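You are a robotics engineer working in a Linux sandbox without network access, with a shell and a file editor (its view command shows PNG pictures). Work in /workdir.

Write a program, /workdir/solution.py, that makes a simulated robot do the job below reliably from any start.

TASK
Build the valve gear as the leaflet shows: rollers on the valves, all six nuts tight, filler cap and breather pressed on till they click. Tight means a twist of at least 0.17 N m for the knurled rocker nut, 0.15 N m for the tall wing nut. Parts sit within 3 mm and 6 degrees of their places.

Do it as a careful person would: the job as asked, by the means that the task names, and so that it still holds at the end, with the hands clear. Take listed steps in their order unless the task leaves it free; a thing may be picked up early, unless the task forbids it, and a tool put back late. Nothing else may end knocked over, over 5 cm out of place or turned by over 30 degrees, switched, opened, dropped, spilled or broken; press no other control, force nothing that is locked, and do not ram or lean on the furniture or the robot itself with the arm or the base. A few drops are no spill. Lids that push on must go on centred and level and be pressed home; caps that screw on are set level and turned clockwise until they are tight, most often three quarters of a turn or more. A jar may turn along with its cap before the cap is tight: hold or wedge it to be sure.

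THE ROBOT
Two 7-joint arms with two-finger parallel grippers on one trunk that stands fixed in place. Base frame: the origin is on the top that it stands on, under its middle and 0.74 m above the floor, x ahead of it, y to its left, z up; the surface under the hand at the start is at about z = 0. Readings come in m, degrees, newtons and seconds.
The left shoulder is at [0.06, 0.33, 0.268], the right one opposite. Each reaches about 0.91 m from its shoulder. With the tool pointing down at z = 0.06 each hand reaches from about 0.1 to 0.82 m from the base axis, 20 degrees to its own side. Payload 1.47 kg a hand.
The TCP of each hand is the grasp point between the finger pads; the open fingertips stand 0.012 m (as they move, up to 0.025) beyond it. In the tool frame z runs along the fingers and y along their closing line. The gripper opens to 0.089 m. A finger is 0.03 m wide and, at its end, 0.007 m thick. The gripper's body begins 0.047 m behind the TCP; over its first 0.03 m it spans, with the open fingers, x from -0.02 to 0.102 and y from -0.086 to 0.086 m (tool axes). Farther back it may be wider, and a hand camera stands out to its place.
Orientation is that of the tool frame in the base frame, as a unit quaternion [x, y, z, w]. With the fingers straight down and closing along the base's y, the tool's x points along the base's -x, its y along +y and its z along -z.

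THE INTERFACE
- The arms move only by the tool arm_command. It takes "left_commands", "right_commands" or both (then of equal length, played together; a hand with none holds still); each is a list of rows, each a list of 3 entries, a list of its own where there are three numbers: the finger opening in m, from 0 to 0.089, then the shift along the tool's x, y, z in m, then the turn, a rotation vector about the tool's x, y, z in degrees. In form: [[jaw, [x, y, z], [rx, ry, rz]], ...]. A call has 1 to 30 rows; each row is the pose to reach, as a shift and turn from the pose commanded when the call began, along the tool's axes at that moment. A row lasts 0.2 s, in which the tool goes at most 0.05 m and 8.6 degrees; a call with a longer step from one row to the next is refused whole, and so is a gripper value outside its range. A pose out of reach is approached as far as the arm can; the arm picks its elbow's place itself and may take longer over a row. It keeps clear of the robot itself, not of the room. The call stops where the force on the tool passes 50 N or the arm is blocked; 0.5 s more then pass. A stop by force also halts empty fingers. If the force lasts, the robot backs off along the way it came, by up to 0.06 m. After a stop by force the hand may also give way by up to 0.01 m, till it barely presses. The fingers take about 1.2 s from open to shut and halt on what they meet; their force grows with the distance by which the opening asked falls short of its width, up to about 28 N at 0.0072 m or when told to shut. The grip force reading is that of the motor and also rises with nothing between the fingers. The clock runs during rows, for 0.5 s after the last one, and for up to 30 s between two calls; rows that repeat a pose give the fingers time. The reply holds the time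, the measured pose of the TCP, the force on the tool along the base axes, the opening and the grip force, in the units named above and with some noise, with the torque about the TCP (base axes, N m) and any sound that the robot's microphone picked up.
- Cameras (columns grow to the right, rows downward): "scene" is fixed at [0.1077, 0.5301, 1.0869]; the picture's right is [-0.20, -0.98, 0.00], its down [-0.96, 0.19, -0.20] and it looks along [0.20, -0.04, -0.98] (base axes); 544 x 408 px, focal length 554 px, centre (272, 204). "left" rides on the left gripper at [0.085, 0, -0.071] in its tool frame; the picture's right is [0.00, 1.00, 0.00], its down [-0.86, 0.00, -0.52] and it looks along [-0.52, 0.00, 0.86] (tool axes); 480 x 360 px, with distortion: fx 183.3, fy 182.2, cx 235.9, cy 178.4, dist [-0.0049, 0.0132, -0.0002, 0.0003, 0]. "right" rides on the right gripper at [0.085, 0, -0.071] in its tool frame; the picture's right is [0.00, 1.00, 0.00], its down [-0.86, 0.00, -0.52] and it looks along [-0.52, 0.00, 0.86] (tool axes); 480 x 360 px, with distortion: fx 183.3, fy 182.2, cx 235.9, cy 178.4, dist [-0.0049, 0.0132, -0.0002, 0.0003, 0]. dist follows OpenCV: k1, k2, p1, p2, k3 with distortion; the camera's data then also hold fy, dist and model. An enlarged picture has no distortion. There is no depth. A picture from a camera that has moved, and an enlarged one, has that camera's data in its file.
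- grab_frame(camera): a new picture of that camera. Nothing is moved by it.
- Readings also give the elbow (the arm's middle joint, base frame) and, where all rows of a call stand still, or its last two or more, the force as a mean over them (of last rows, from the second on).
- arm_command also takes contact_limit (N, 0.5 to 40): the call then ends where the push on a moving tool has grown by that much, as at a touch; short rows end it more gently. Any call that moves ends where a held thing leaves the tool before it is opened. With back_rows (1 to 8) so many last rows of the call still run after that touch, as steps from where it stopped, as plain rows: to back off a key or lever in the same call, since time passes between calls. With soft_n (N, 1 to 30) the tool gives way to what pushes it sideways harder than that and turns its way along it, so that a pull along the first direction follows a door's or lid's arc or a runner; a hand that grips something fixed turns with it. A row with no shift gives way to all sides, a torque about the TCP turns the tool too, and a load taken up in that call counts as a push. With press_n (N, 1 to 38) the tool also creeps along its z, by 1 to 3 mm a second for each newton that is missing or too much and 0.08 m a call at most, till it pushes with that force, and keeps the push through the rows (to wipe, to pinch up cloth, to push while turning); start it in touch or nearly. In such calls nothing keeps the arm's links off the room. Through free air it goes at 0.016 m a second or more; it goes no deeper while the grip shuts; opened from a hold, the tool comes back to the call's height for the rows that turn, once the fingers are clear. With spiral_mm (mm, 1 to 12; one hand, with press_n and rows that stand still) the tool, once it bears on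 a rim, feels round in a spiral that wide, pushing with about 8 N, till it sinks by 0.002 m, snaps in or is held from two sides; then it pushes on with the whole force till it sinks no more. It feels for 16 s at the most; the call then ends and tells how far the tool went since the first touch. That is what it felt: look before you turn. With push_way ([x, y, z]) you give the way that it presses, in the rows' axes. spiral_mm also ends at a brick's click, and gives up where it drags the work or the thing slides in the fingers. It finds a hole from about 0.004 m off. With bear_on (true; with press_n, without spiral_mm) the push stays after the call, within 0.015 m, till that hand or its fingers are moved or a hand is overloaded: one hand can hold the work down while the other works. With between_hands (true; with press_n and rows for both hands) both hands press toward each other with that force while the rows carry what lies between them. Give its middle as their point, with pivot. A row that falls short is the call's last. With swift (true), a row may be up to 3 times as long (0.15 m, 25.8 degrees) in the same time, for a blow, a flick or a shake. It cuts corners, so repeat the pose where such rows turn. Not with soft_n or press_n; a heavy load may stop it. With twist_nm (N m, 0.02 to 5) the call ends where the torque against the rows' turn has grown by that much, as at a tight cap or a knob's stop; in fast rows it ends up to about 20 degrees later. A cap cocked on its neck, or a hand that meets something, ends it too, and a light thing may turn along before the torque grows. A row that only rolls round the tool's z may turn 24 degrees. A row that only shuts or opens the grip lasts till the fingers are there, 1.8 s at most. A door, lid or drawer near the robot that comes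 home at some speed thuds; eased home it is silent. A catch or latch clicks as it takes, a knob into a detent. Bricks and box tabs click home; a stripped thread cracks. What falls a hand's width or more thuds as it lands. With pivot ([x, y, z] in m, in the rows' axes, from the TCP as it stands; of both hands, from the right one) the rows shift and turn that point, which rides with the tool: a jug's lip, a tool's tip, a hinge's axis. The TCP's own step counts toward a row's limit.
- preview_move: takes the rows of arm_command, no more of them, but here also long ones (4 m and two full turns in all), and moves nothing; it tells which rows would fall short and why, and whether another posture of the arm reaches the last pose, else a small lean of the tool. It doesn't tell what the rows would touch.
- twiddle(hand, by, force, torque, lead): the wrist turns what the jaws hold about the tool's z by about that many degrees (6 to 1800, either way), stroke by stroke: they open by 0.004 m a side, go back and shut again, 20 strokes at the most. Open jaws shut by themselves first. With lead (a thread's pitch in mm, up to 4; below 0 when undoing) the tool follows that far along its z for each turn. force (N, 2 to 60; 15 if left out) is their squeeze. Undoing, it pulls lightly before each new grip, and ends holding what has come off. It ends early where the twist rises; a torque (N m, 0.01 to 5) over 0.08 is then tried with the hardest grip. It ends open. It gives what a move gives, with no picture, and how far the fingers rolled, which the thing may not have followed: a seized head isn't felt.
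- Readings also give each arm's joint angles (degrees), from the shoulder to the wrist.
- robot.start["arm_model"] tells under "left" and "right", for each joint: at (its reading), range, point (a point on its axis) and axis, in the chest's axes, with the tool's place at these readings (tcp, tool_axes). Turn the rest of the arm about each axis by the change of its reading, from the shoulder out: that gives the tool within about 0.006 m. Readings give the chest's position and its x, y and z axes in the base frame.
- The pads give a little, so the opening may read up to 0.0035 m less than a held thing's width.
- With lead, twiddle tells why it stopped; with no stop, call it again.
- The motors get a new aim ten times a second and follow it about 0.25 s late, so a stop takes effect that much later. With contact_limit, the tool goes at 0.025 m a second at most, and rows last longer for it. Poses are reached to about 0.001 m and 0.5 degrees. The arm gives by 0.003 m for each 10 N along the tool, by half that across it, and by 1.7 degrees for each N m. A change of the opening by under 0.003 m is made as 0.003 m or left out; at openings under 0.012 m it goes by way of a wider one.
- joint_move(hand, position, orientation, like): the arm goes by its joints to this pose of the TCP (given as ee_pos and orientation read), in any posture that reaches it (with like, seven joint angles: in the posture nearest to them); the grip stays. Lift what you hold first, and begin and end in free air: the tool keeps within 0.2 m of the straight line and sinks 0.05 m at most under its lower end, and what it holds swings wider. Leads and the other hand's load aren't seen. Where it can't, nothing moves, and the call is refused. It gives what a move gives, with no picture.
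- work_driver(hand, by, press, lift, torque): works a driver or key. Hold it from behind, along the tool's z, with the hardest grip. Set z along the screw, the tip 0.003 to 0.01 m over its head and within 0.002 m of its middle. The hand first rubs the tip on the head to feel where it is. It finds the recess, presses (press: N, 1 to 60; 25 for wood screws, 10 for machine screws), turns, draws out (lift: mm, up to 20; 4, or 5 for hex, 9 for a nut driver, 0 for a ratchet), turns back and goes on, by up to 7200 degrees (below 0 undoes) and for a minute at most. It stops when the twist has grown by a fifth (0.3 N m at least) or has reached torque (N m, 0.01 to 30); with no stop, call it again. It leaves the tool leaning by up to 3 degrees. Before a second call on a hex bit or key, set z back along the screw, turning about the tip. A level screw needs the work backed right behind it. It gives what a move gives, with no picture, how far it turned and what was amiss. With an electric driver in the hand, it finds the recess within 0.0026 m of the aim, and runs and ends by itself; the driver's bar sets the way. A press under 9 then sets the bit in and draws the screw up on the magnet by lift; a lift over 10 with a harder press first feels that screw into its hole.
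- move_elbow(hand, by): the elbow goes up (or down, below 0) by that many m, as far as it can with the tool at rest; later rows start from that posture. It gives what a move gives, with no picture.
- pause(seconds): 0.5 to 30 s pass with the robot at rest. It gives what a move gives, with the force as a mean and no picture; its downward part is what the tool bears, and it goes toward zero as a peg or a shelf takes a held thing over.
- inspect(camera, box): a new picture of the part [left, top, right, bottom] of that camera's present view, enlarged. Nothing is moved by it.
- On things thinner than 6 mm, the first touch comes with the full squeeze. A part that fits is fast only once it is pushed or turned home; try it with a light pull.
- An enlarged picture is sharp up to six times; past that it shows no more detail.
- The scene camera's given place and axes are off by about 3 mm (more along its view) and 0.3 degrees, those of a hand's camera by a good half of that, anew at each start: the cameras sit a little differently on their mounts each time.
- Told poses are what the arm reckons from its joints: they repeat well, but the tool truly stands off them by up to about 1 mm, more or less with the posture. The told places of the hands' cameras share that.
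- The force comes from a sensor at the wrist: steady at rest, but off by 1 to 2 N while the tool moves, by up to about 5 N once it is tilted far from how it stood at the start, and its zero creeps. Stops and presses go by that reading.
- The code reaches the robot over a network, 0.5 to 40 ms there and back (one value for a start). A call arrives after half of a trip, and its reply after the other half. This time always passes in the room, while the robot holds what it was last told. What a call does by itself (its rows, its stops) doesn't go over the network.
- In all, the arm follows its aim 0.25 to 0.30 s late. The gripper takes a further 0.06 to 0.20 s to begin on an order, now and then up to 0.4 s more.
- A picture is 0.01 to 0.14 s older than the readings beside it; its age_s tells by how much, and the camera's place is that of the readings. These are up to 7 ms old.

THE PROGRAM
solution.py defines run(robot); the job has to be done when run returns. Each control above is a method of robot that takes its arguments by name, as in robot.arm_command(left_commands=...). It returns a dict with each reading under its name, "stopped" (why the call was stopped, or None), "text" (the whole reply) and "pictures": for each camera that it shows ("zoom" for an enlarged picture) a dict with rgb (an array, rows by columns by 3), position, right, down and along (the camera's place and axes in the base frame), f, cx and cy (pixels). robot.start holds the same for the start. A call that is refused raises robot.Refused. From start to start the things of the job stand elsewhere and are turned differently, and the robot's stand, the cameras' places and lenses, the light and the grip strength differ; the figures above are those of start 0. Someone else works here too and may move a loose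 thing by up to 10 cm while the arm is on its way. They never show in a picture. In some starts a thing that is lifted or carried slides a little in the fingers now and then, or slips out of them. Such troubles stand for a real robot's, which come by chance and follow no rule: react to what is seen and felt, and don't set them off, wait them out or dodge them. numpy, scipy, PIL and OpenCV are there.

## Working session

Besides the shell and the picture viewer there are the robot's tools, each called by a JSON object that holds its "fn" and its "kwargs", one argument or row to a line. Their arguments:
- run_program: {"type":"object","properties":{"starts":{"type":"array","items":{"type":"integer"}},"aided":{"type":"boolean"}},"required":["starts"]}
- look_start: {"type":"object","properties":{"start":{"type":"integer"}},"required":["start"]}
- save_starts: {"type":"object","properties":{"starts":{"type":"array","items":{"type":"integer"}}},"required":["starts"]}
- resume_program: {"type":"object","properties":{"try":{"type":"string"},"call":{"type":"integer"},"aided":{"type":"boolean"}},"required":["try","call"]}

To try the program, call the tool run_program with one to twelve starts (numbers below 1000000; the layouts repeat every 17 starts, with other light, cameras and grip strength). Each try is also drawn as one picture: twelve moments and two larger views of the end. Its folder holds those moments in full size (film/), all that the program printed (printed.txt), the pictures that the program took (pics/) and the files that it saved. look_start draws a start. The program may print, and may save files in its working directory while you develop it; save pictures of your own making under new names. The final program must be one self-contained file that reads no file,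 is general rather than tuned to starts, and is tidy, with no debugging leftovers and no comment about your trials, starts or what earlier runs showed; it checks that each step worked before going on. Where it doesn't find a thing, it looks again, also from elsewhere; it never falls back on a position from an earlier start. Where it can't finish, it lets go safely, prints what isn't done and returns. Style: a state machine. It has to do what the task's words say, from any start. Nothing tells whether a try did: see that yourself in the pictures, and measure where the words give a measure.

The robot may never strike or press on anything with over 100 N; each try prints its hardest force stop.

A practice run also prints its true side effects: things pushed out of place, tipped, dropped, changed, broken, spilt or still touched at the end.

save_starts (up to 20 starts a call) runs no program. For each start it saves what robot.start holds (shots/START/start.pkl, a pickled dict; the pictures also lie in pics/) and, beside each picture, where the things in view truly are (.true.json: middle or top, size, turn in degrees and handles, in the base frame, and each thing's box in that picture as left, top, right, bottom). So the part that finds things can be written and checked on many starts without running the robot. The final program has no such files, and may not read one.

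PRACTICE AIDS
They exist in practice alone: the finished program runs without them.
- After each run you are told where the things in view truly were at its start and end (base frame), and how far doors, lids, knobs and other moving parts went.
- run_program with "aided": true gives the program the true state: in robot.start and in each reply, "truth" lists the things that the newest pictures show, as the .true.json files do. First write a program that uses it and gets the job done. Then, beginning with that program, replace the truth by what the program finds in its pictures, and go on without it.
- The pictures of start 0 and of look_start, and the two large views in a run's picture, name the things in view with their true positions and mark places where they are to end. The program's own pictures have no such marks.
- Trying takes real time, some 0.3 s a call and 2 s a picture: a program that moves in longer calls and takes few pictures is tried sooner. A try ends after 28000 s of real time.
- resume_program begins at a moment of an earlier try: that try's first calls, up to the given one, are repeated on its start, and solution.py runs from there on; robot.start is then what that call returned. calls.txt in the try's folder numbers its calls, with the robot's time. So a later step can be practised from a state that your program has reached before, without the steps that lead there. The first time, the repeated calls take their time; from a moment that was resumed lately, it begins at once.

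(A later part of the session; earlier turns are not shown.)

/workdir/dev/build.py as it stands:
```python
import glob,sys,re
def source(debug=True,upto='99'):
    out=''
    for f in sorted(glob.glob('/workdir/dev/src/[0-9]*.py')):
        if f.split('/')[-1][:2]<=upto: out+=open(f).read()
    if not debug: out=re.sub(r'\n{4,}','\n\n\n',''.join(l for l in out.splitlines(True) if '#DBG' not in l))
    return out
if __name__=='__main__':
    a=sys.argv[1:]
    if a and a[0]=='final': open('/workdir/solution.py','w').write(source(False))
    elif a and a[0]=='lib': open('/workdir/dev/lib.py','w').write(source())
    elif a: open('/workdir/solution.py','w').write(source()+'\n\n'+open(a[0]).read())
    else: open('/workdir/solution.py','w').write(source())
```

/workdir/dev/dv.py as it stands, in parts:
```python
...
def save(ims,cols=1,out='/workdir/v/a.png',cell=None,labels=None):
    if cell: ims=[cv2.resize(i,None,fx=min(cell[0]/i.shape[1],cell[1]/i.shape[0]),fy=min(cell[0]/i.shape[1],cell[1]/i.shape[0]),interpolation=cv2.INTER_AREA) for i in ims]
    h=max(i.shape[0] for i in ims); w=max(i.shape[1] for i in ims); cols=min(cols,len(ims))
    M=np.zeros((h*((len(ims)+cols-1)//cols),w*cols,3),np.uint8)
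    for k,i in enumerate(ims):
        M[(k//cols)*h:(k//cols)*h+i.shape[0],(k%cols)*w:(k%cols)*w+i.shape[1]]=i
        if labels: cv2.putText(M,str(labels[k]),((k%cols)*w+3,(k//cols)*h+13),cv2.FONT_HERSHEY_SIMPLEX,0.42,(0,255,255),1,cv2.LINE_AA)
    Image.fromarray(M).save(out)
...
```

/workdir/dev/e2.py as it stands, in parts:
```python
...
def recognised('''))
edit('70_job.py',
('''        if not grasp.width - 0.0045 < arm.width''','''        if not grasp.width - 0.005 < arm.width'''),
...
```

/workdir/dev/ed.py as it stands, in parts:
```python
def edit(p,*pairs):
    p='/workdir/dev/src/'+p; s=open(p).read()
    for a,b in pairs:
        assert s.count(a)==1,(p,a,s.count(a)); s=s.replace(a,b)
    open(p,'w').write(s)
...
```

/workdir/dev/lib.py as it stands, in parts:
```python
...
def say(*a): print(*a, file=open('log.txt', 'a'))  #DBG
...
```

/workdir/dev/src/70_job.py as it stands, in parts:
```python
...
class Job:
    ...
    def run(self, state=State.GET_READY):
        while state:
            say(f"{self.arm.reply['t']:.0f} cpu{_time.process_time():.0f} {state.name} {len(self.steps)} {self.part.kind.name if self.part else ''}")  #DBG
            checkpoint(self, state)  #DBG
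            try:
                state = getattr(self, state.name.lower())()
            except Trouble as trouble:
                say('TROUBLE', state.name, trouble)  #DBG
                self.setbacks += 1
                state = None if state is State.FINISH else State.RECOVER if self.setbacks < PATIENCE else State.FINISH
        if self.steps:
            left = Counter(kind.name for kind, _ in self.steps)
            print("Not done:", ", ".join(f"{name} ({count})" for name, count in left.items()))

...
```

View /workdir/runs/034_start118/film.png

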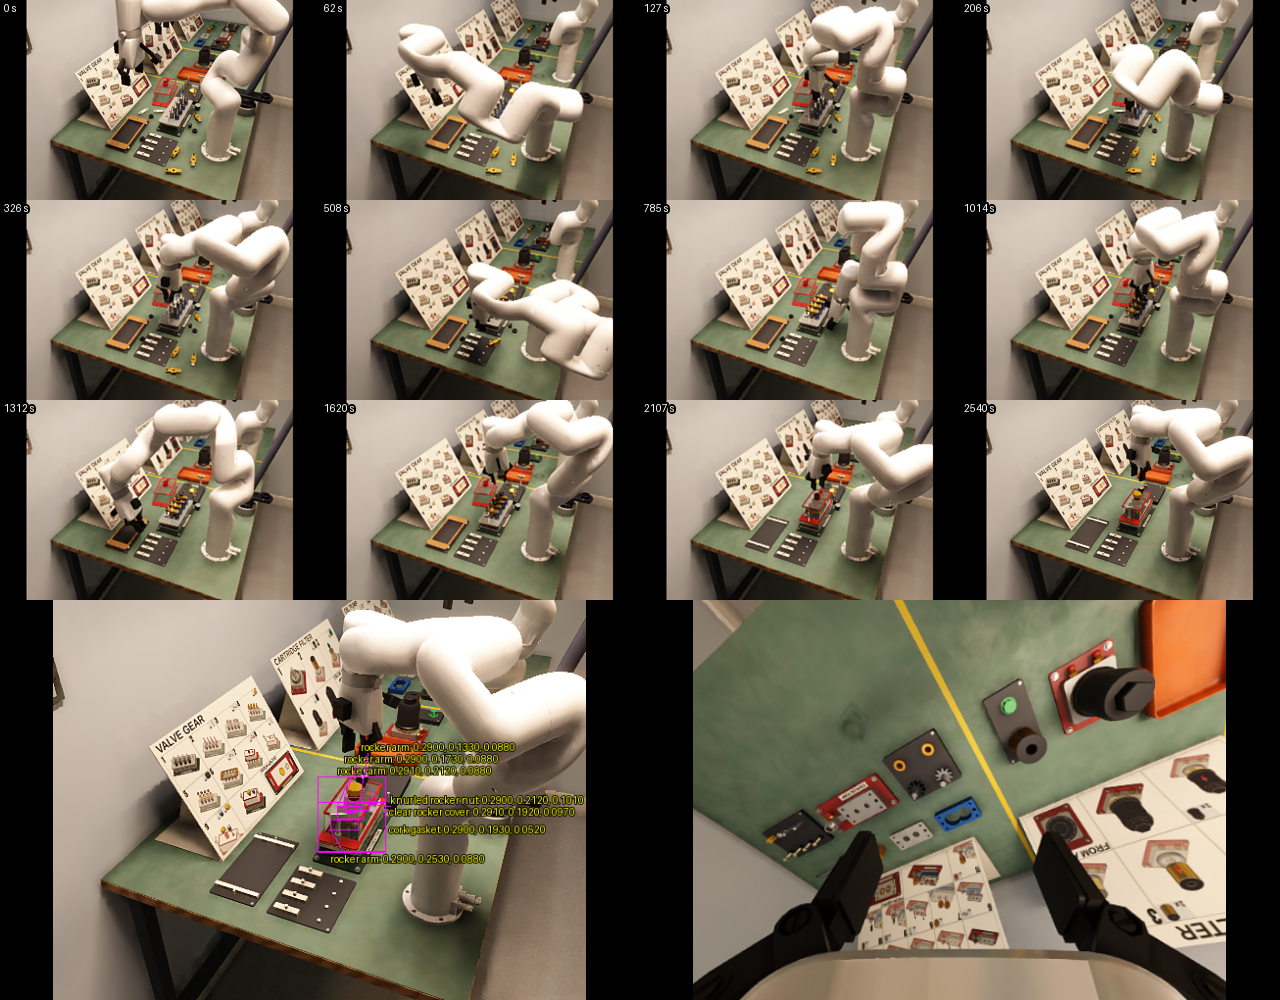

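```bash
cd /workdir; ls runs/034_start117/pics | tail -6; cat > dev/ends.py <<'EOF'
import sys,glob
from PIL import Image, ImageDraw
n=sys.argv[1]
runs=sorted(glob.glob(f'/workdir/runs/{n}_start*'))
W,H=320,240
out=Image.new('RGB',(W*4,H*len(runs)//2*1 if 0 else H*((len(runs)+1)//2)))
for i,r in enumerate(runs):
    pics=sorted(glob.glob(r+'/pics/*.png'),key=lambda p:int(p.split('/')[-1].split('_')[0]))
    zoom=[p for p in pics if 'zoom' in p]
    last=Image.open(zoom[-1]).convert('RGB').resize((W,H))
    film=Image.open(sorted(glob.glob(r+'/film/*.png'))[-1]).convert('RGB')
    w,h=film.size
    film=film.crop((int(w*.2),int(h*.25),int(w*.85),int(h*.9))).resize((W,H),Image.LANCZOS)
    x,y=(i%2)*2*W,(i//2)*H
    out.paste(film,(x,y)); out.paste(last,(x+W,y))
    ImageDraw.Draw(out).text((x+4,y+4),r.split('_')[-1],fill=(255,255,0))
out.save('/workdir/v/ends.png')
EOF
python3 dev/ends.py 034
```

```text
891_zoom.json
891_zoom.png
895_zoom.json
895_zoom.png
902_zoom.json
902_zoom.png
```

View /workdir/v/ends.png

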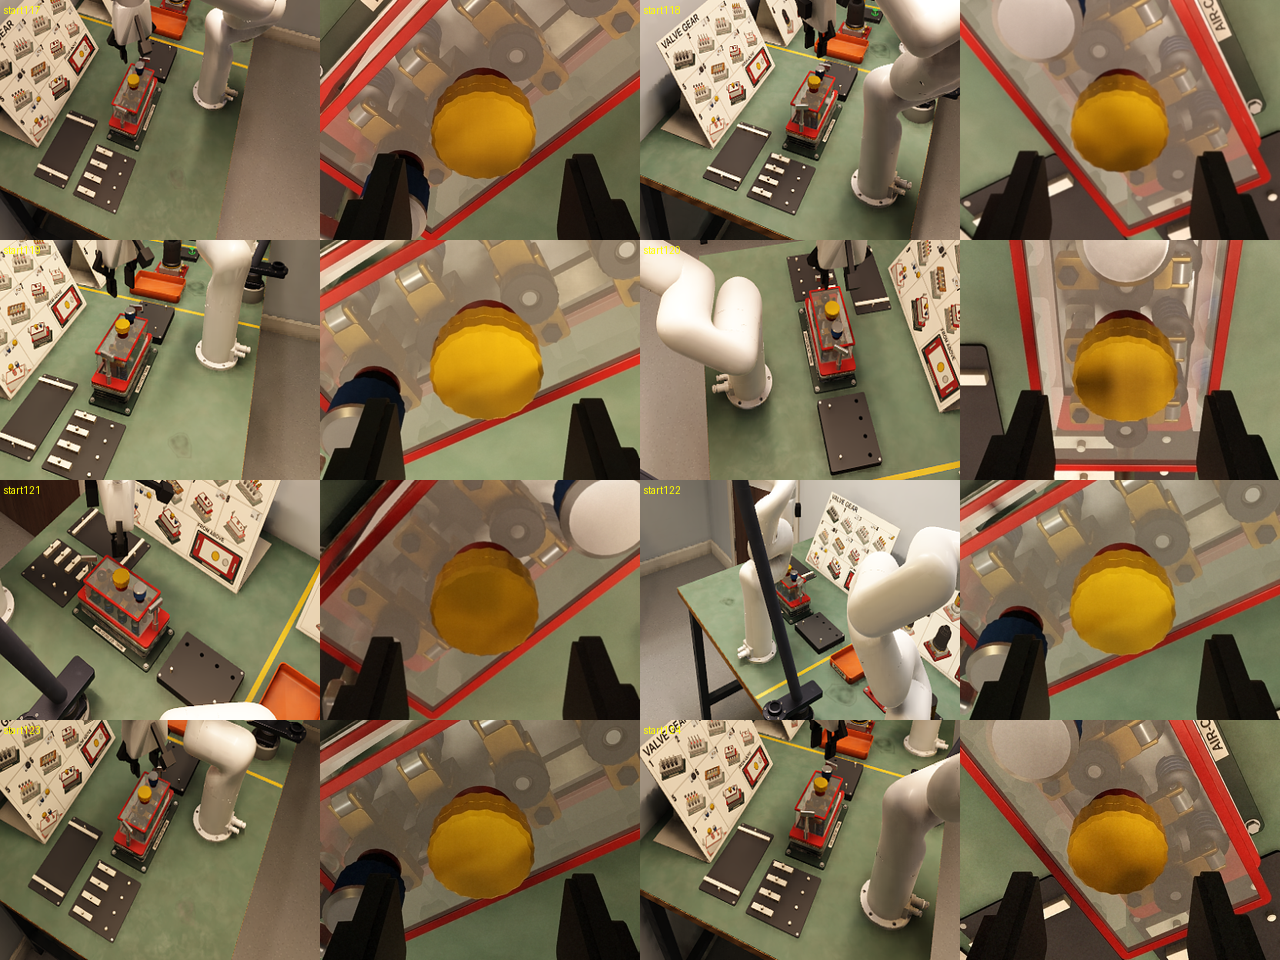

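```bash
cd /workdir/dev; cat > /tmp/e.py <<'EOF'
from ed import *
edit('70_job.py', ("""                say('TROUBLE', state.name, trouble)  #DBG
""", """                say('TROUBLE', state.name, trouble)  #DBG
                print(f"Setback in {state.name}: {trouble}")
"""))
EOF
PYTHONPATH=. python3 /tmp/e.py; cd ..; python3 dev/build.py final; python3 dev/lint.py; grep -n -B8 -A8 "Setback in" solution.py; cp solution.py dev/final_035.py; md5sum solution.py
```

```text
unused globals []
unused methods ['get_ready', 'search', 'identify', 'choose', 'measure', 'plan', 'drag', 'pick', 'fit', 'fasten', 'leave', 'slip_out', 'twiddle', 'strokes', 'press', 'check', 'recover', 'finish']
long lines []
2042-        """The chosen part's seat, or None if it is only to be moved."""
2043-        return self.seat if self.to_seat else None
2044-
2045-    def run(self, state=State.GET_READY):
2046-        while state:
2047-            try:
2048-                state = getattr(self, state.name.lower())()
2049-            except Trouble as trouble:
2050:                print(f"Setback in {state.name}: {trouble}")
2051-                self.setbacks += 1
2052-                state = None if state is State.FINISH else State.RECOVER if self.setbacks < PATIENCE else State.FINISH
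2053-        if self.steps:
2054-            left = Counter(kind.name for kind, _ in self.steps)
2055-            print("Not done:", ", ".join(f"{name} ({count})" for name, count in left.items()))
2056-
2057-    # -- finding the station and the parts
2058-
3bf4122cc156bb5644cf2474b887febf  solution.py
```

{"fn": "run_program", "kwargs": {
  "starts": [125,126,127,128,129,130,131,132]
}}

```text
start 125: the program ran to its end; ended at 2029 s after 825 calls; force stops 0; side effects: none; picture: runs/035_start125/film.png
truly, at the start (base frame, m): pushrod middle [0.326, 0.23, 0.039], turned -90.0 degrees; rocker arm middle [0.35, 0.696, 0.013], turned -179.0 degrees; pushrod middle [0.326, 0.19, 0.039], turned -90.0 degrees; rocker arm middle [0.155, 0.692, 0.01], turned -39.0 degrees; pushrod middle [0.326, 0.15, 0.039], turned -90.0 degrees; rocker arm middle [0.134, 0.527, 0.01], turned -136.0 degrees; pushrod middle [0.326, 0.11, 0.039], turned -90.0 degrees; rocker arm middle [0.266, 0.531, 0.012], turned 79.0 degrees; pushrod guide middle [0.187, 0.305, 0.005], turned 141.0 degrees; pushrod guide middle [0.491, 0.419, 0.005], turned 56.0 degrees; cork gasket middle [0.45, 0.577, 0.014], turned -90.0 degrees; clear rocker cover middle [0.426, 0.177, 0.043], turned -76.0 degrees; knurled rocker nut middle [0.333, 0.523, 0.008], turned -83.0 degrees; knurled rocker nut middle [0.141, 0.629, 0.008], turned -49.0 degrees; knurled rocker nut middle [0.267, 0.586, 0.012], turned -87.0 degrees; knurled rocker nut middle [0.365, 0.478, 0.008], turned 90.0 degrees
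truly, at the end (base frame, m): rocker arm middle [0.291, 0.413, 0.088], turned -90.0 degrees; pushrod middle [0.315, 0.413, 0.049], turned 2.0 degrees; rocker arm middle [0.29, 0.372, 0.088], turned -90.0 degrees; pushrod middle [0.315, 0.372, 0.049], turned 102.0 degrees; rocker arm middle [0.291, 0.333, 0.088], turned -90.0 degrees; pushrod middle [0.315, 0.333, 0.049], turned -153.0 degrees; rocker arm middle [0.291, 0.453, 0.088], turned -90.0 degrees; pushrod guide middle [0.315, 0.433, 0.055], turned 90.0 degrees; pushrod guide middle [0.314, 0.352, 0.055], turned 90.0 degrees; cork gasket middle [0.29, 0.393, 0.052], turned 90.0 degrees; clear rocker cover middle [0.29, 0.393, 0.097], turned -90.0 degrees; knurled rocker nut middle [0.29, 0.333, 0.101], turned -141.0 degrees; knurled rocker nut middle [0.29, 0.372, 0.101], turned 154.0 degrees; knurled rocker nut middle [0.29, 0.453, 0.101], turned -28.0 degrees; knurled rocker nut middle [0.29, 0.412, 0.101], turned -109.0 degrees; tall wing nut middle [0.29, 0.489, 0.098], turned -100.0 degrees

start 126: the program ran to its end; ended at 2087 s after 883 calls; force stops 0; side effects: none; picture: runs/035_start126/film.png
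truly, at the start (base frame, m): pushrod middle [0.326, 0.23, 0.039], turned -90.0 degrees; rocker arm middle [0.364, 0.573, 0.014], turned 149.0 degrees; pushrod middle [0.326, 0.19, 0.039], turned -90.0 degrees; rocker arm middle [0.275, 0.596, 0.016], turned -89.0 degrees; pushrod middle [0.326, 0.15, 0.039], turned -90.0 degrees; rocker arm middle [0.454, 0.352, 0.01], turned -107.0 degrees; pushrod middle [0.326, 0.11, 0.039], turned -90.0 degrees; rocker arm middle [0.461, 0.424, 0.01], turned -41.0 degrees; pushrod guide middle [0.384, 0.422, 0.005], turned -10.0 degrees; pushrod guide middle [0.143, 0.459, 0.005], turned 151.0 degrees; cork gasket middle [0.45, 0.577, 0.014], turned -90.0 degrees; clear rocker cover middle [0.409, 0.203, 0.043], turned -95.0 degrees; knurled rocker nut middle [0.153, 0.643, 0.008], turned -180.0 degrees; knurled rocker nut middle [0.242, 0.663, 0.012], turned 14.0 degrees; knurled rocker nut middle [0.178, 0.525, 0.008], turned 34.0 degrees; knurled rocker nut middle [0.161, 0.366, 0.008], turned -149.0 degrees
truly, at the end (base frame, m): rocker arm middle [0.291, 0.412, 0.088], turned -90.0 degrees; pushrod middle [0.315, 0.412, 0.049], turned 92.0 degrees; rocker arm middle [0.291, 0.372, 0.088], turned -90.0 degrees; pushrod middle [0.315, 0.372, 0.049], turned -106.0 degrees; rocker arm middle [0.291, 0.453, 0.088], turned -91.0 degrees; pushrod middle [0.315, 0.333, 0.049], turned -164.0 degrees; rocker arm middle [0.291, 0.333, 0.088], turned -90.0 degrees; pushrod guide middle [0.315, 0.353, 0.055], turned -90.0 degrees; pushrod guide middle [0.316, 0.432, 0.055], turned 90.0 degrees; cork gasket middle [0.29, 0.392, 0.052], turned -90.0 degrees; clear rocker cover middle [0.29, 0.392, 0.097], turned -90.0 degrees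; knurled rocker nut middle [0.29, 0.332, 0.101], turned 92.0 degrees; knurled rocker nut middle [0.29, 0.412, 0.101], turned -137.0 degrees; knurled rocker nut middle [0.29, 0.372, 0.101], turned -112.0 degrees; knurled rocker nut middle [0.29, 0.452, 0.101], turned -111.0 degrees; tall wing nut middle [0.29, 0.489, 0.098], turned -100.0 degrees

start 127: the program ran to its end; ended at 2245 s after 1002 calls; force stops 0; side effects: none; picture: runs/035_start127/film.png
truly, at the start (base frame, m): pushrod middle [0.326, 0.131, 0.039], turned -90.0 degrees; rocker arm middle [0.37, 0.624, 0.01], turned 89.0 degrees; pushrod middle [0.326, 0.091, 0.039], turned -90.0 degrees; rocker arm middle [0.183, 0.346, 0.01], turned -42.0 degrees; pushrod middle [0.326, 0.051, 0.039], turned -90.0 degrees; rocker arm middle [0.327, 0.495, 0.018], turned -90.0 degrees; pushrod middle [0.326, 0.011, 0.039], turned -90.0 degrees; rocker arm middle [0.306, 0.425, 0.014], turned -161.0 degrees; pushrod guide middle [0.366, 0.345, 0.005], turned -103.0 degrees; pushrod guide middle [0.154, 0.262, 0.005], turned -167.0 degrees; cork gasket middle [0.45, 0.478, 0.014], turned -90.0 degrees; clear rocker cover middle [0.451, 0.097, 0.043], turned -88.0 degrees; knurled rocker nut middle [0.163, 0.625, 0.008], turned -113.0 degrees; knurled rocker nut middle [0.13, 0.505, 0.008], turned -136.0 degrees; knurled rocker nut middle [0.364, 0.555, 0.012], turned -117.0 degrees; knurled rocker nut middle [0.07, 0.418, 0.008], turned 21.0 degrees
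truly, at the end (base frame, m): pushrod middle [0.315, 0.353, 0.049], turned 59.0 degrees; rocker arm middle [0.291, 0.233, 0.088], turned -90.0 degrees; pushrod middle [0.315, 0.313, 0.049], turned -76.0 degrees; rocker arm middle [0.291, 0.352, 0.088], turned -90.0 degrees; pushrod middle [0.315, 0.273, 0.049], turned -77.0 degrees; rocker arm middle [0.291, 0.273, 0.088], turned -90.0 degrees; pushrod middle [0.315, 0.232, 0.049], turned -46.0 degrees; rocker arm middle [0.291, 0.312, 0.088], turned -90.0 degrees; pushrod guide middle [0.316, 0.252, 0.055], turned -90.0 degrees; pushrod guide middle [0.316, 0.333, 0.055], turned -90.0 degrees; cork gasket middle [0.29, 0.293, 0.052], turned 90.0 degrees; clear rocker cover middle [0.289, 0.293, 0.097], turned -90.0 degrees; knurled rocker nut middle [0.29, 0.273, 0.101], turned 134.0 degrees; knurled rocker nut middle [0.29, 0.233, 0.101], turned -88.0 degrees; knurled rocker nut middle [0.29, 0.353, 0.101], turned -51.0 degrees; knurled rocker nut middle [0.29, 0.313, 0.101], turned 73.0 degrees
Setback in FIT: the arm fell short by 0.166 m: stopped in row 7 (left hand): the held thing left the tool; the commanded pose is now the measured one
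Setback in PICK: the knurled nut did not come up
Setback in PICK: the arm fell short by 0.022 m: None
Setback in FIT: the arm fell short by 0.274 m: stopped in row 4 (left hand): the held thing left the tool; the commanded pose is now the measured one

start 128: the program ran to its end; ended at 2000 s after 820 calls; force stops 0; side effects: none; picture: runs/035_start128/film.png
truly, at the start (base frame, m): pushrod middle [0.276, 0.38, 0.039], turned -90.0 degrees; rocker arm middle [0.054, 0.762, 0.01], turned -14.0 degrees; pushrod middle [0.276, 0.34, 0.039], turned -90.0 degrees; rocker arm middle [0.23, 0.805, 0.015], turned 101.0 degrees; pushrod middle [0.276, 0.3, 0.039], turned -90.0 degrees; rocker arm middle [0.326, 0.491, 0.01], turned -18.0 degrees; pushrod middle [0.276, 0.26, 0.039], turned -90.0 degrees; rocker arm middle [0.161, 0.558, 0.01], turned -79.0 degrees; pushrod guide middle [0.325, 0.618, 0.005], turned 107.0 degrees; pushrod guide middle [0.402, 0.518, 0.005], turned 26.0 degrees; cork gasket middle [0.4, 0.727, 0.014], turned -90.0 degrees; clear rocker cover middle [0.383, 0.328, 0.043], turned -81.0 degrees; knurled rocker nut middle [0.041, 0.59, 0.008], turned -139.0 degrees; knurled rocker nut middle [0.093, 0.567, 0.008], turned 57.0 degrees; knurled rocker nut middle [0.269, 0.668, 0.01], turned 170.0 degrees; knurled rocker nut middle [0.149, 0.865, 0.008], turned 79.0 degrees
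truly, at the end (base frame, m): pushrod middle [0.265, 0.602, 0.049], turned -106.0 degrees; rocker arm middle [0.241, 0.603, 0.088], turned -90.0 degrees; pushrod middle [0.265, 0.563, 0.049], turned 50.0 degrees; rocker arm middle [0.241, 0.563, 0.088], turned -90.0 degrees; rocker arm middle [0.24, 0.522, 0.088], turned -90.0 degrees; rocker arm middle [0.241, 0.482, 0.088], turned -90.0 degrees; pushrod guide middle [0.266, 0.582, 0.055], turned 90.0 degrees; pushrod guide middle [0.266, 0.503, 0.055], turned 90.0 degrees; cork gasket middle [0.241, 0.543, 0.052], turned 90.0 degrees; clear rocker cover middle [0.24, 0.543, 0.097], turned -90.0 degrees; knurled rocker nut middle [0.24, 0.602, 0.101], turned -58.0 degrees; knurled rocker nut middle [0.24, 0.482, 0.101], turned 67.0 degrees; knurled rocker nut middle [0.24, 0.523, 0.101], turned -59.0 degrees; knurled rocker nut middle [0.24, 0.562, 0.101], turned -25.0 degrees; tall wing nut middle [0.24, 0.639, 0.098], turned -103.0 degrees; tall wing nut middle [0.24, 0.447, 0.098], turned 57.0 degrees

start 129: the program ran to its end; ended at 1974 s after 819 calls; force stops 0; side effects: none; picture: runs/035_start129/film.png
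truly, at the start (base frame, m): pushrod middle [0.326, 0.33, 0.039], turned -90.0 degrees; rocker arm middle [0.369, 0.833, 0.01], turned 96.0 degrees; pushrod middle [0.326, 0.29, 0.039], turned -90.0 degrees; rocker arm middle [0.116, 0.781, 0.01], turned 77.0 degrees; pushrod middle [0.326, 0.25, 0.039], turned -90.0 degrees; rocker arm middle [0.285, 0.742, 0.016], turned -74.0 degrees; pushrod middle [0.326, 0.21, 0.039], turned -90.0 degrees; rocker arm middle [0.202, 0.58, 0.01], turned -23.0 degrees; pushrod guide middle [0.118, 0.574, 0.005], turned 54.0 degrees; pushrod guide middle [0.137, 0.465, 0.005], turned -77.0 degrees; cork gasket middle [0.45, 0.677, 0.014], turned -90.0 degrees; clear rocker cover middle [0.427, 0.385, 0.043], turned -81.0 degrees; knurled rocker nut middle [0.217, 0.682, 0.008], turned -91.0 degrees; knurled rocker nut middle [0.253, 0.826, 0.008], turned 104.0 degrees; knurled rocker nut middle [0.085, 0.668, 0.008], turned 124.0 degrees; knurled rocker nut middle [0.289, 0.629, 0.008], turned 83.0 degrees
truly, at the end (base frame, m): rocker arm middle [0.291, 0.473, 0.088], turned -91.0 degrees; rocker arm middle [0.29, 0.433, 0.088], turned -90.0 degrees; pushrod middle [0.315, 0.472, 0.049], turned -160.0 degrees; rocker arm middle [0.291, 0.513, 0.088], turned -90.0 degrees; pushrod middle [0.315, 0.432, 0.049], turned -17.0 degrees; rocker arm middle [0.291, 0.553, 0.088], turned -90.0 degrees; pushrod guide middle [0.316, 0.452, 0.055], turned 90.0 degrees; pushrod guide middle [0.316, 0.533, 0.055], turned -90.0 degrees; cork gasket middle [0.291, 0.493, 0.052], turned 90.0 degrees; clear rocker cover middle [0.291, 0.493, 0.097], turned -90.0 degrees; knurled rocker nut middle [0.29, 0.513, 0.101], turned 133.0 degrees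; knurled rocker nut middle [0.29, 0.473, 0.101], turned -67.0 degrees; knurled rocker nut middle [0.29, 0.432, 0.101], turned -91.0 degrees; knurled rocker nut middle [0.29, 0.552, 0.101], turned 53.0 degrees; tall wing nut middle [0.29, 0.589, 0.098], turned -102.0 degrees; tall wing nut middle [0.29, 0.397, 0.098], turned -70.0 degrees
Setback in PICK: the arm fell short by 0.183 m: stopped in row 3 (left hand): the arm was blocked (arm near the robot's body); the commanded pose is now the measured one

start 130: the program ran to its end; ended at 2356 s after 1072 calls; force stops 0; side effects: none; picture: runs/035_start130/film.png
truly, at the start (base frame, m): pushrod middle [0.276, 0.181, 0.039], turned -90.0 degrees; rocker arm middle [0.388, 0.664, 0.01], turned 106.0 degrees; pushrod middle [0.276, 0.141, 0.039], turned -90.0 degrees; rocker arm middle [0.162, 0.42, 0.01], turned 78.0 degrees; pushrod middle [0.276, 0.101, 0.039], turned -90.0 degrees; rocker arm middle [0.105, 0.525, 0.01], turned 71.0 degrees; pushrod middle [0.276, 0.061, 0.039], turned -90.0 degrees; rocker arm middle [0.299, 0.472, 0.01], turned 72.0 degrees; pushrod guide middle [0.398, 0.36, 0.005], turned 134.0 degrees; pushrod guide middle [0.316, 0.292, 0.005], turned -118.0 degrees; cork gasket middle [0.4, 0.528, 0.014], turned -90.0 degrees; clear rocker cover middle [0.4, 0.168, 0.043], turned -90.0 degrees; knurled rocker nut middle [0.501, 0.587, 0.008], turned 155.0 degrees; knurled rocker nut middle [0.322, 0.525, 0.009], turned 123.0 degrees; knurled rocker nut middle [0.134, 0.646, 0.008], turned -132.0 degrees; knurled rocker nut middle [0.082, 0.459, 0.008], turned -81.0 degrees
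truly, at the end (base frame, m): pushrod middle [0.265, 0.402, 0.049], turned -110.0 degrees; rocker arm middle [0.241, 0.283, 0.088], turned -90.0 degrees; pushrod middle [0.265, 0.363, 0.049], turned 156.0 degrees; rocker arm middle [0.24, 0.362, 0.088], turned -91.0 degrees; pushrod middle [0.265, 0.322, 0.049], turned -119.0 degrees; rocker arm middle [0.241, 0.403, 0.088], turned -90.0 degrees; pushrod middle [0.265, 0.283, 0.049], turned 113.0 degrees; rocker arm middle [0.24, 0.322, 0.088], turned -90.0 degrees; pushrod guide middle [0.265, 0.303, 0.055], turned -90.0 degrees; pushrod guide middle [0.266, 0.382, 0.055], turned -90.0 degrees; cork gasket middle [0.24, 0.342, 0.052], turned 90.0 degrees; clear rocker cover middle [0.24, 0.343, 0.097], turned -90.0 degrees; knurled rocker nut middle [0.24, 0.323, 0.101], turned -10.0 degrees; knurled rocker nut middle [0.24, 0.403, 0.101], turned 113.0 degrees; knurled rocker nut middle [0.24, 0.283, 0.101], turned -131.0 degrees; knurled rocker nut middle [0.24, 0.363, 0.101], turned 143.0 degrees
Setback in FIT: the pushrod does not go home
Setback in FIT: the pushrod does not go home
Setback in PICK: the knurled nut did not come up
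Setback in FIT: the arm fell short by 0.035 m: None
Setback in FIT: the gasket has slipped
Setback in FIT: the gasket has slipped

start 131: the program ran to its end; ended at 1969 s after 797 calls; force stops 0; side effects: none; picture: runs/035_start131/film.png
truly, at the start (base frame, m): pushrod middle [0.326, -0.07, 0.039], turned -90.0 degrees; rocker arm middle [0.138, 0.404, 0.01], turned 125.0 degrees; pushrod middle [0.326, -0.11, 0.039], turned -90.0 degrees; rocker arm middle [0.102, 0.215, 0.01], turned 28.0 degrees; pushrod middle [0.326, -0.15, 0.039], turned -90.0 degrees; rocker arm middle [0.395, 0.076, 0.01], turned 84.0 degrees; pushrod middle [0.326, -0.19, 0.039], turned -90.0 degrees; rocker arm middle [0.167, 0.03, 0.01], turned -170.0 degrees; pushrod guide middle [0.41, 0.132, 0.005], turned -139.0 degrees; pushrod guide middle [0.35, 0.219, 0.005], turned 177.0 degrees; cork gasket middle [0.45, 0.277, 0.014], turned -90.0 degrees; clear rocker cover middle [0.432, -0.112, 0.043], turned -104.0 degrees; knurled rocker nut middle [0.233, 0.25, 0.012], turned -146.0 degrees; knurled rocker nut middle [0.392, 0.436, 0.008], turned -180.0 degrees; knurled rocker nut middle [0.276, 0.321, 0.012], turned -43.0 degrees; knurled rocker nut middle [0.157, 0.132, 0.008], turned -108.0 degrees
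truly, at the end (base frame, m): pushrod middle [0.315, 0.153, 0.049], turned -56.0 degrees; rocker arm middle [0.291, 0.072, 0.088], turned -90.0 degrees; pushrod middle [0.315, 0.112, 0.049], turned -64.0 degrees; rocker arm middle [0.29, 0.112, 0.088], turned -90.0 degrees; pushrod middle [0.315, 0.072, 0.049], turned 52.0 degrees; rocker arm middle [0.291, 0.032, 0.088], turned -90.0 degrees; pushrod middle [0.315, 0.032, 0.049], turned 9.0 degrees; rocker arm middle [0.291, 0.152, 0.088], turned -90.0 degrees; pushrod guide middle [0.315, 0.132, 0.055], turned -90.0 degrees; pushrod guide middle [0.315, 0.052, 0.055], turned -90.0 degrees; cork gasket middle [0.29, 0.092, 0.052], turned 90.0 degrees; clear rocker cover middle [0.29, 0.092, 0.097], turned -90.0 degrees; knurled rocker nut middle [0.29, 0.112, 0.101], turned 109.0 degrees; knurled rocker nut middle [0.29, 0.072, 0.101], turned -164.0 degrees; knurled rocker nut middle [0.29, 0.033, 0.101], turned -38.0 degrees; knurled rocker nut middle [0.29, 0.153, 0.101], turned 45.0 degrees

start 132: the program ran to its end; ended at 1906 s after 787 calls; force stops 0; side effects: none; picture: runs/035_start132/film.png
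truly, at the start (base frame, m): pushrod middle [0.326, 0.33, 0.039], turned -90.0 degrees; rocker arm middle [0.463, 0.796, 0.012], turned -94.0 degrees; pushrod middle [0.326, 0.29, 0.039], turned -90.0 degrees; rocker arm middle [0.084, 0.521, 0.01], turned 40.0 degrees; pushrod middle [0.326, 0.25, 0.039], turned -90.0 degrees; rocker arm middle [0.133, 0.447, 0.01], turned -124.0 degrees; pushrod middle [0.326, 0.21, 0.039], turned -90.0 degrees; rocker arm middle [0.181, 0.805, 0.01], turned -120.0 degrees; pushrod guide middle [0.453, 0.459, 0.005], turned -56.0 degrees; pushrod guide middle [0.499, 0.494, 0.005], turned -90.0 degrees; cork gasket middle [0.442, 0.654, 0.014], turned -87.0 degrees; clear rocker cover middle [0.444, 0.283, 0.043], turned -86.0 degrees; knurled rocker nut middle [0.383, 0.485, 0.008], turned 132.0 degrees; knurled rocker nut middle [0.113, 0.678, 0.008], turned -174.0 degrees; knurled rocker nut middle [0.122, 0.743, 0.008], turned -52.0 degrees; knurled rocker nut middle [0.357, 0.813, 0.008], turned 30.0 degrees
truly, at the end (base frame, m): rocker arm middle [0.29, 0.513, 0.088], turned -90.0 degrees; rocker arm middle [0.29, 0.433, 0.088], turned -90.0 degrees; rocker arm middle [0.291, 0.473, 0.088], turned -91.0 degrees; pushrod middle [0.315, 0.433, 0.049], turned -140.0 degrees; rocker arm middle [0.291, 0.553, 0.088], turned -90.0 degrees; pushrod guide middle [0.315, 0.533, 0.055], turned -90.0 degrees; pushrod guide middle [0.316, 0.452, 0.055], turned 90.0 degrees; cork gasket middle [0.291, 0.493, 0.052], turned -90.0 degrees; clear rocker cover middle [0.29, 0.492, 0.097], turned -90.0 degrees; knurled rocker nut middle [0.29, 0.552, 0.101], turned -161.0 degrees; knurled rocker nut middle [0.29, 0.432, 0.101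], turned -36.0 degrees; knurled rocker nut middle [0.29, 0.513, 0.101], turned 62.0 degrees; knurled rocker nut middle [0.29, 0.472, 0.101], turned 84.0 degrees; tall wing nut middle [0.29, 0.589, 0.098], turned -99.0 degrees; tall wing nut middle [0.29, 0.397, 0.098], turned -67.0 degrees; oil filler cap middle [0.29, 0.492, 0.14], turned -36.0 degrees
Setback in PICK: the fingers were stopped 0.026 m short of the filler cap
```

```bash
cd /workdir; python3 dev/ends.py 035; for s in 125 126 127 128 129 130 131 132; do echo "== $s: $(grep -c . runs/035_start$s/printed.txt) lines; not done: $(grep -c 'Not done' runs/035_start$s/printed.txt)"; done
```

```text
== 125: 0 lines; not done: 0
== 126: 0 lines; not done: 0
== 127: 4 lines; not done: 0
== 128: 0 lines; not done: 0
== 129: 1 lines; not done: 0
== 130: 6 lines; not done: 0
== 131: 0 lines; not done: 0
== 132: 1 lines; not done: 0
```

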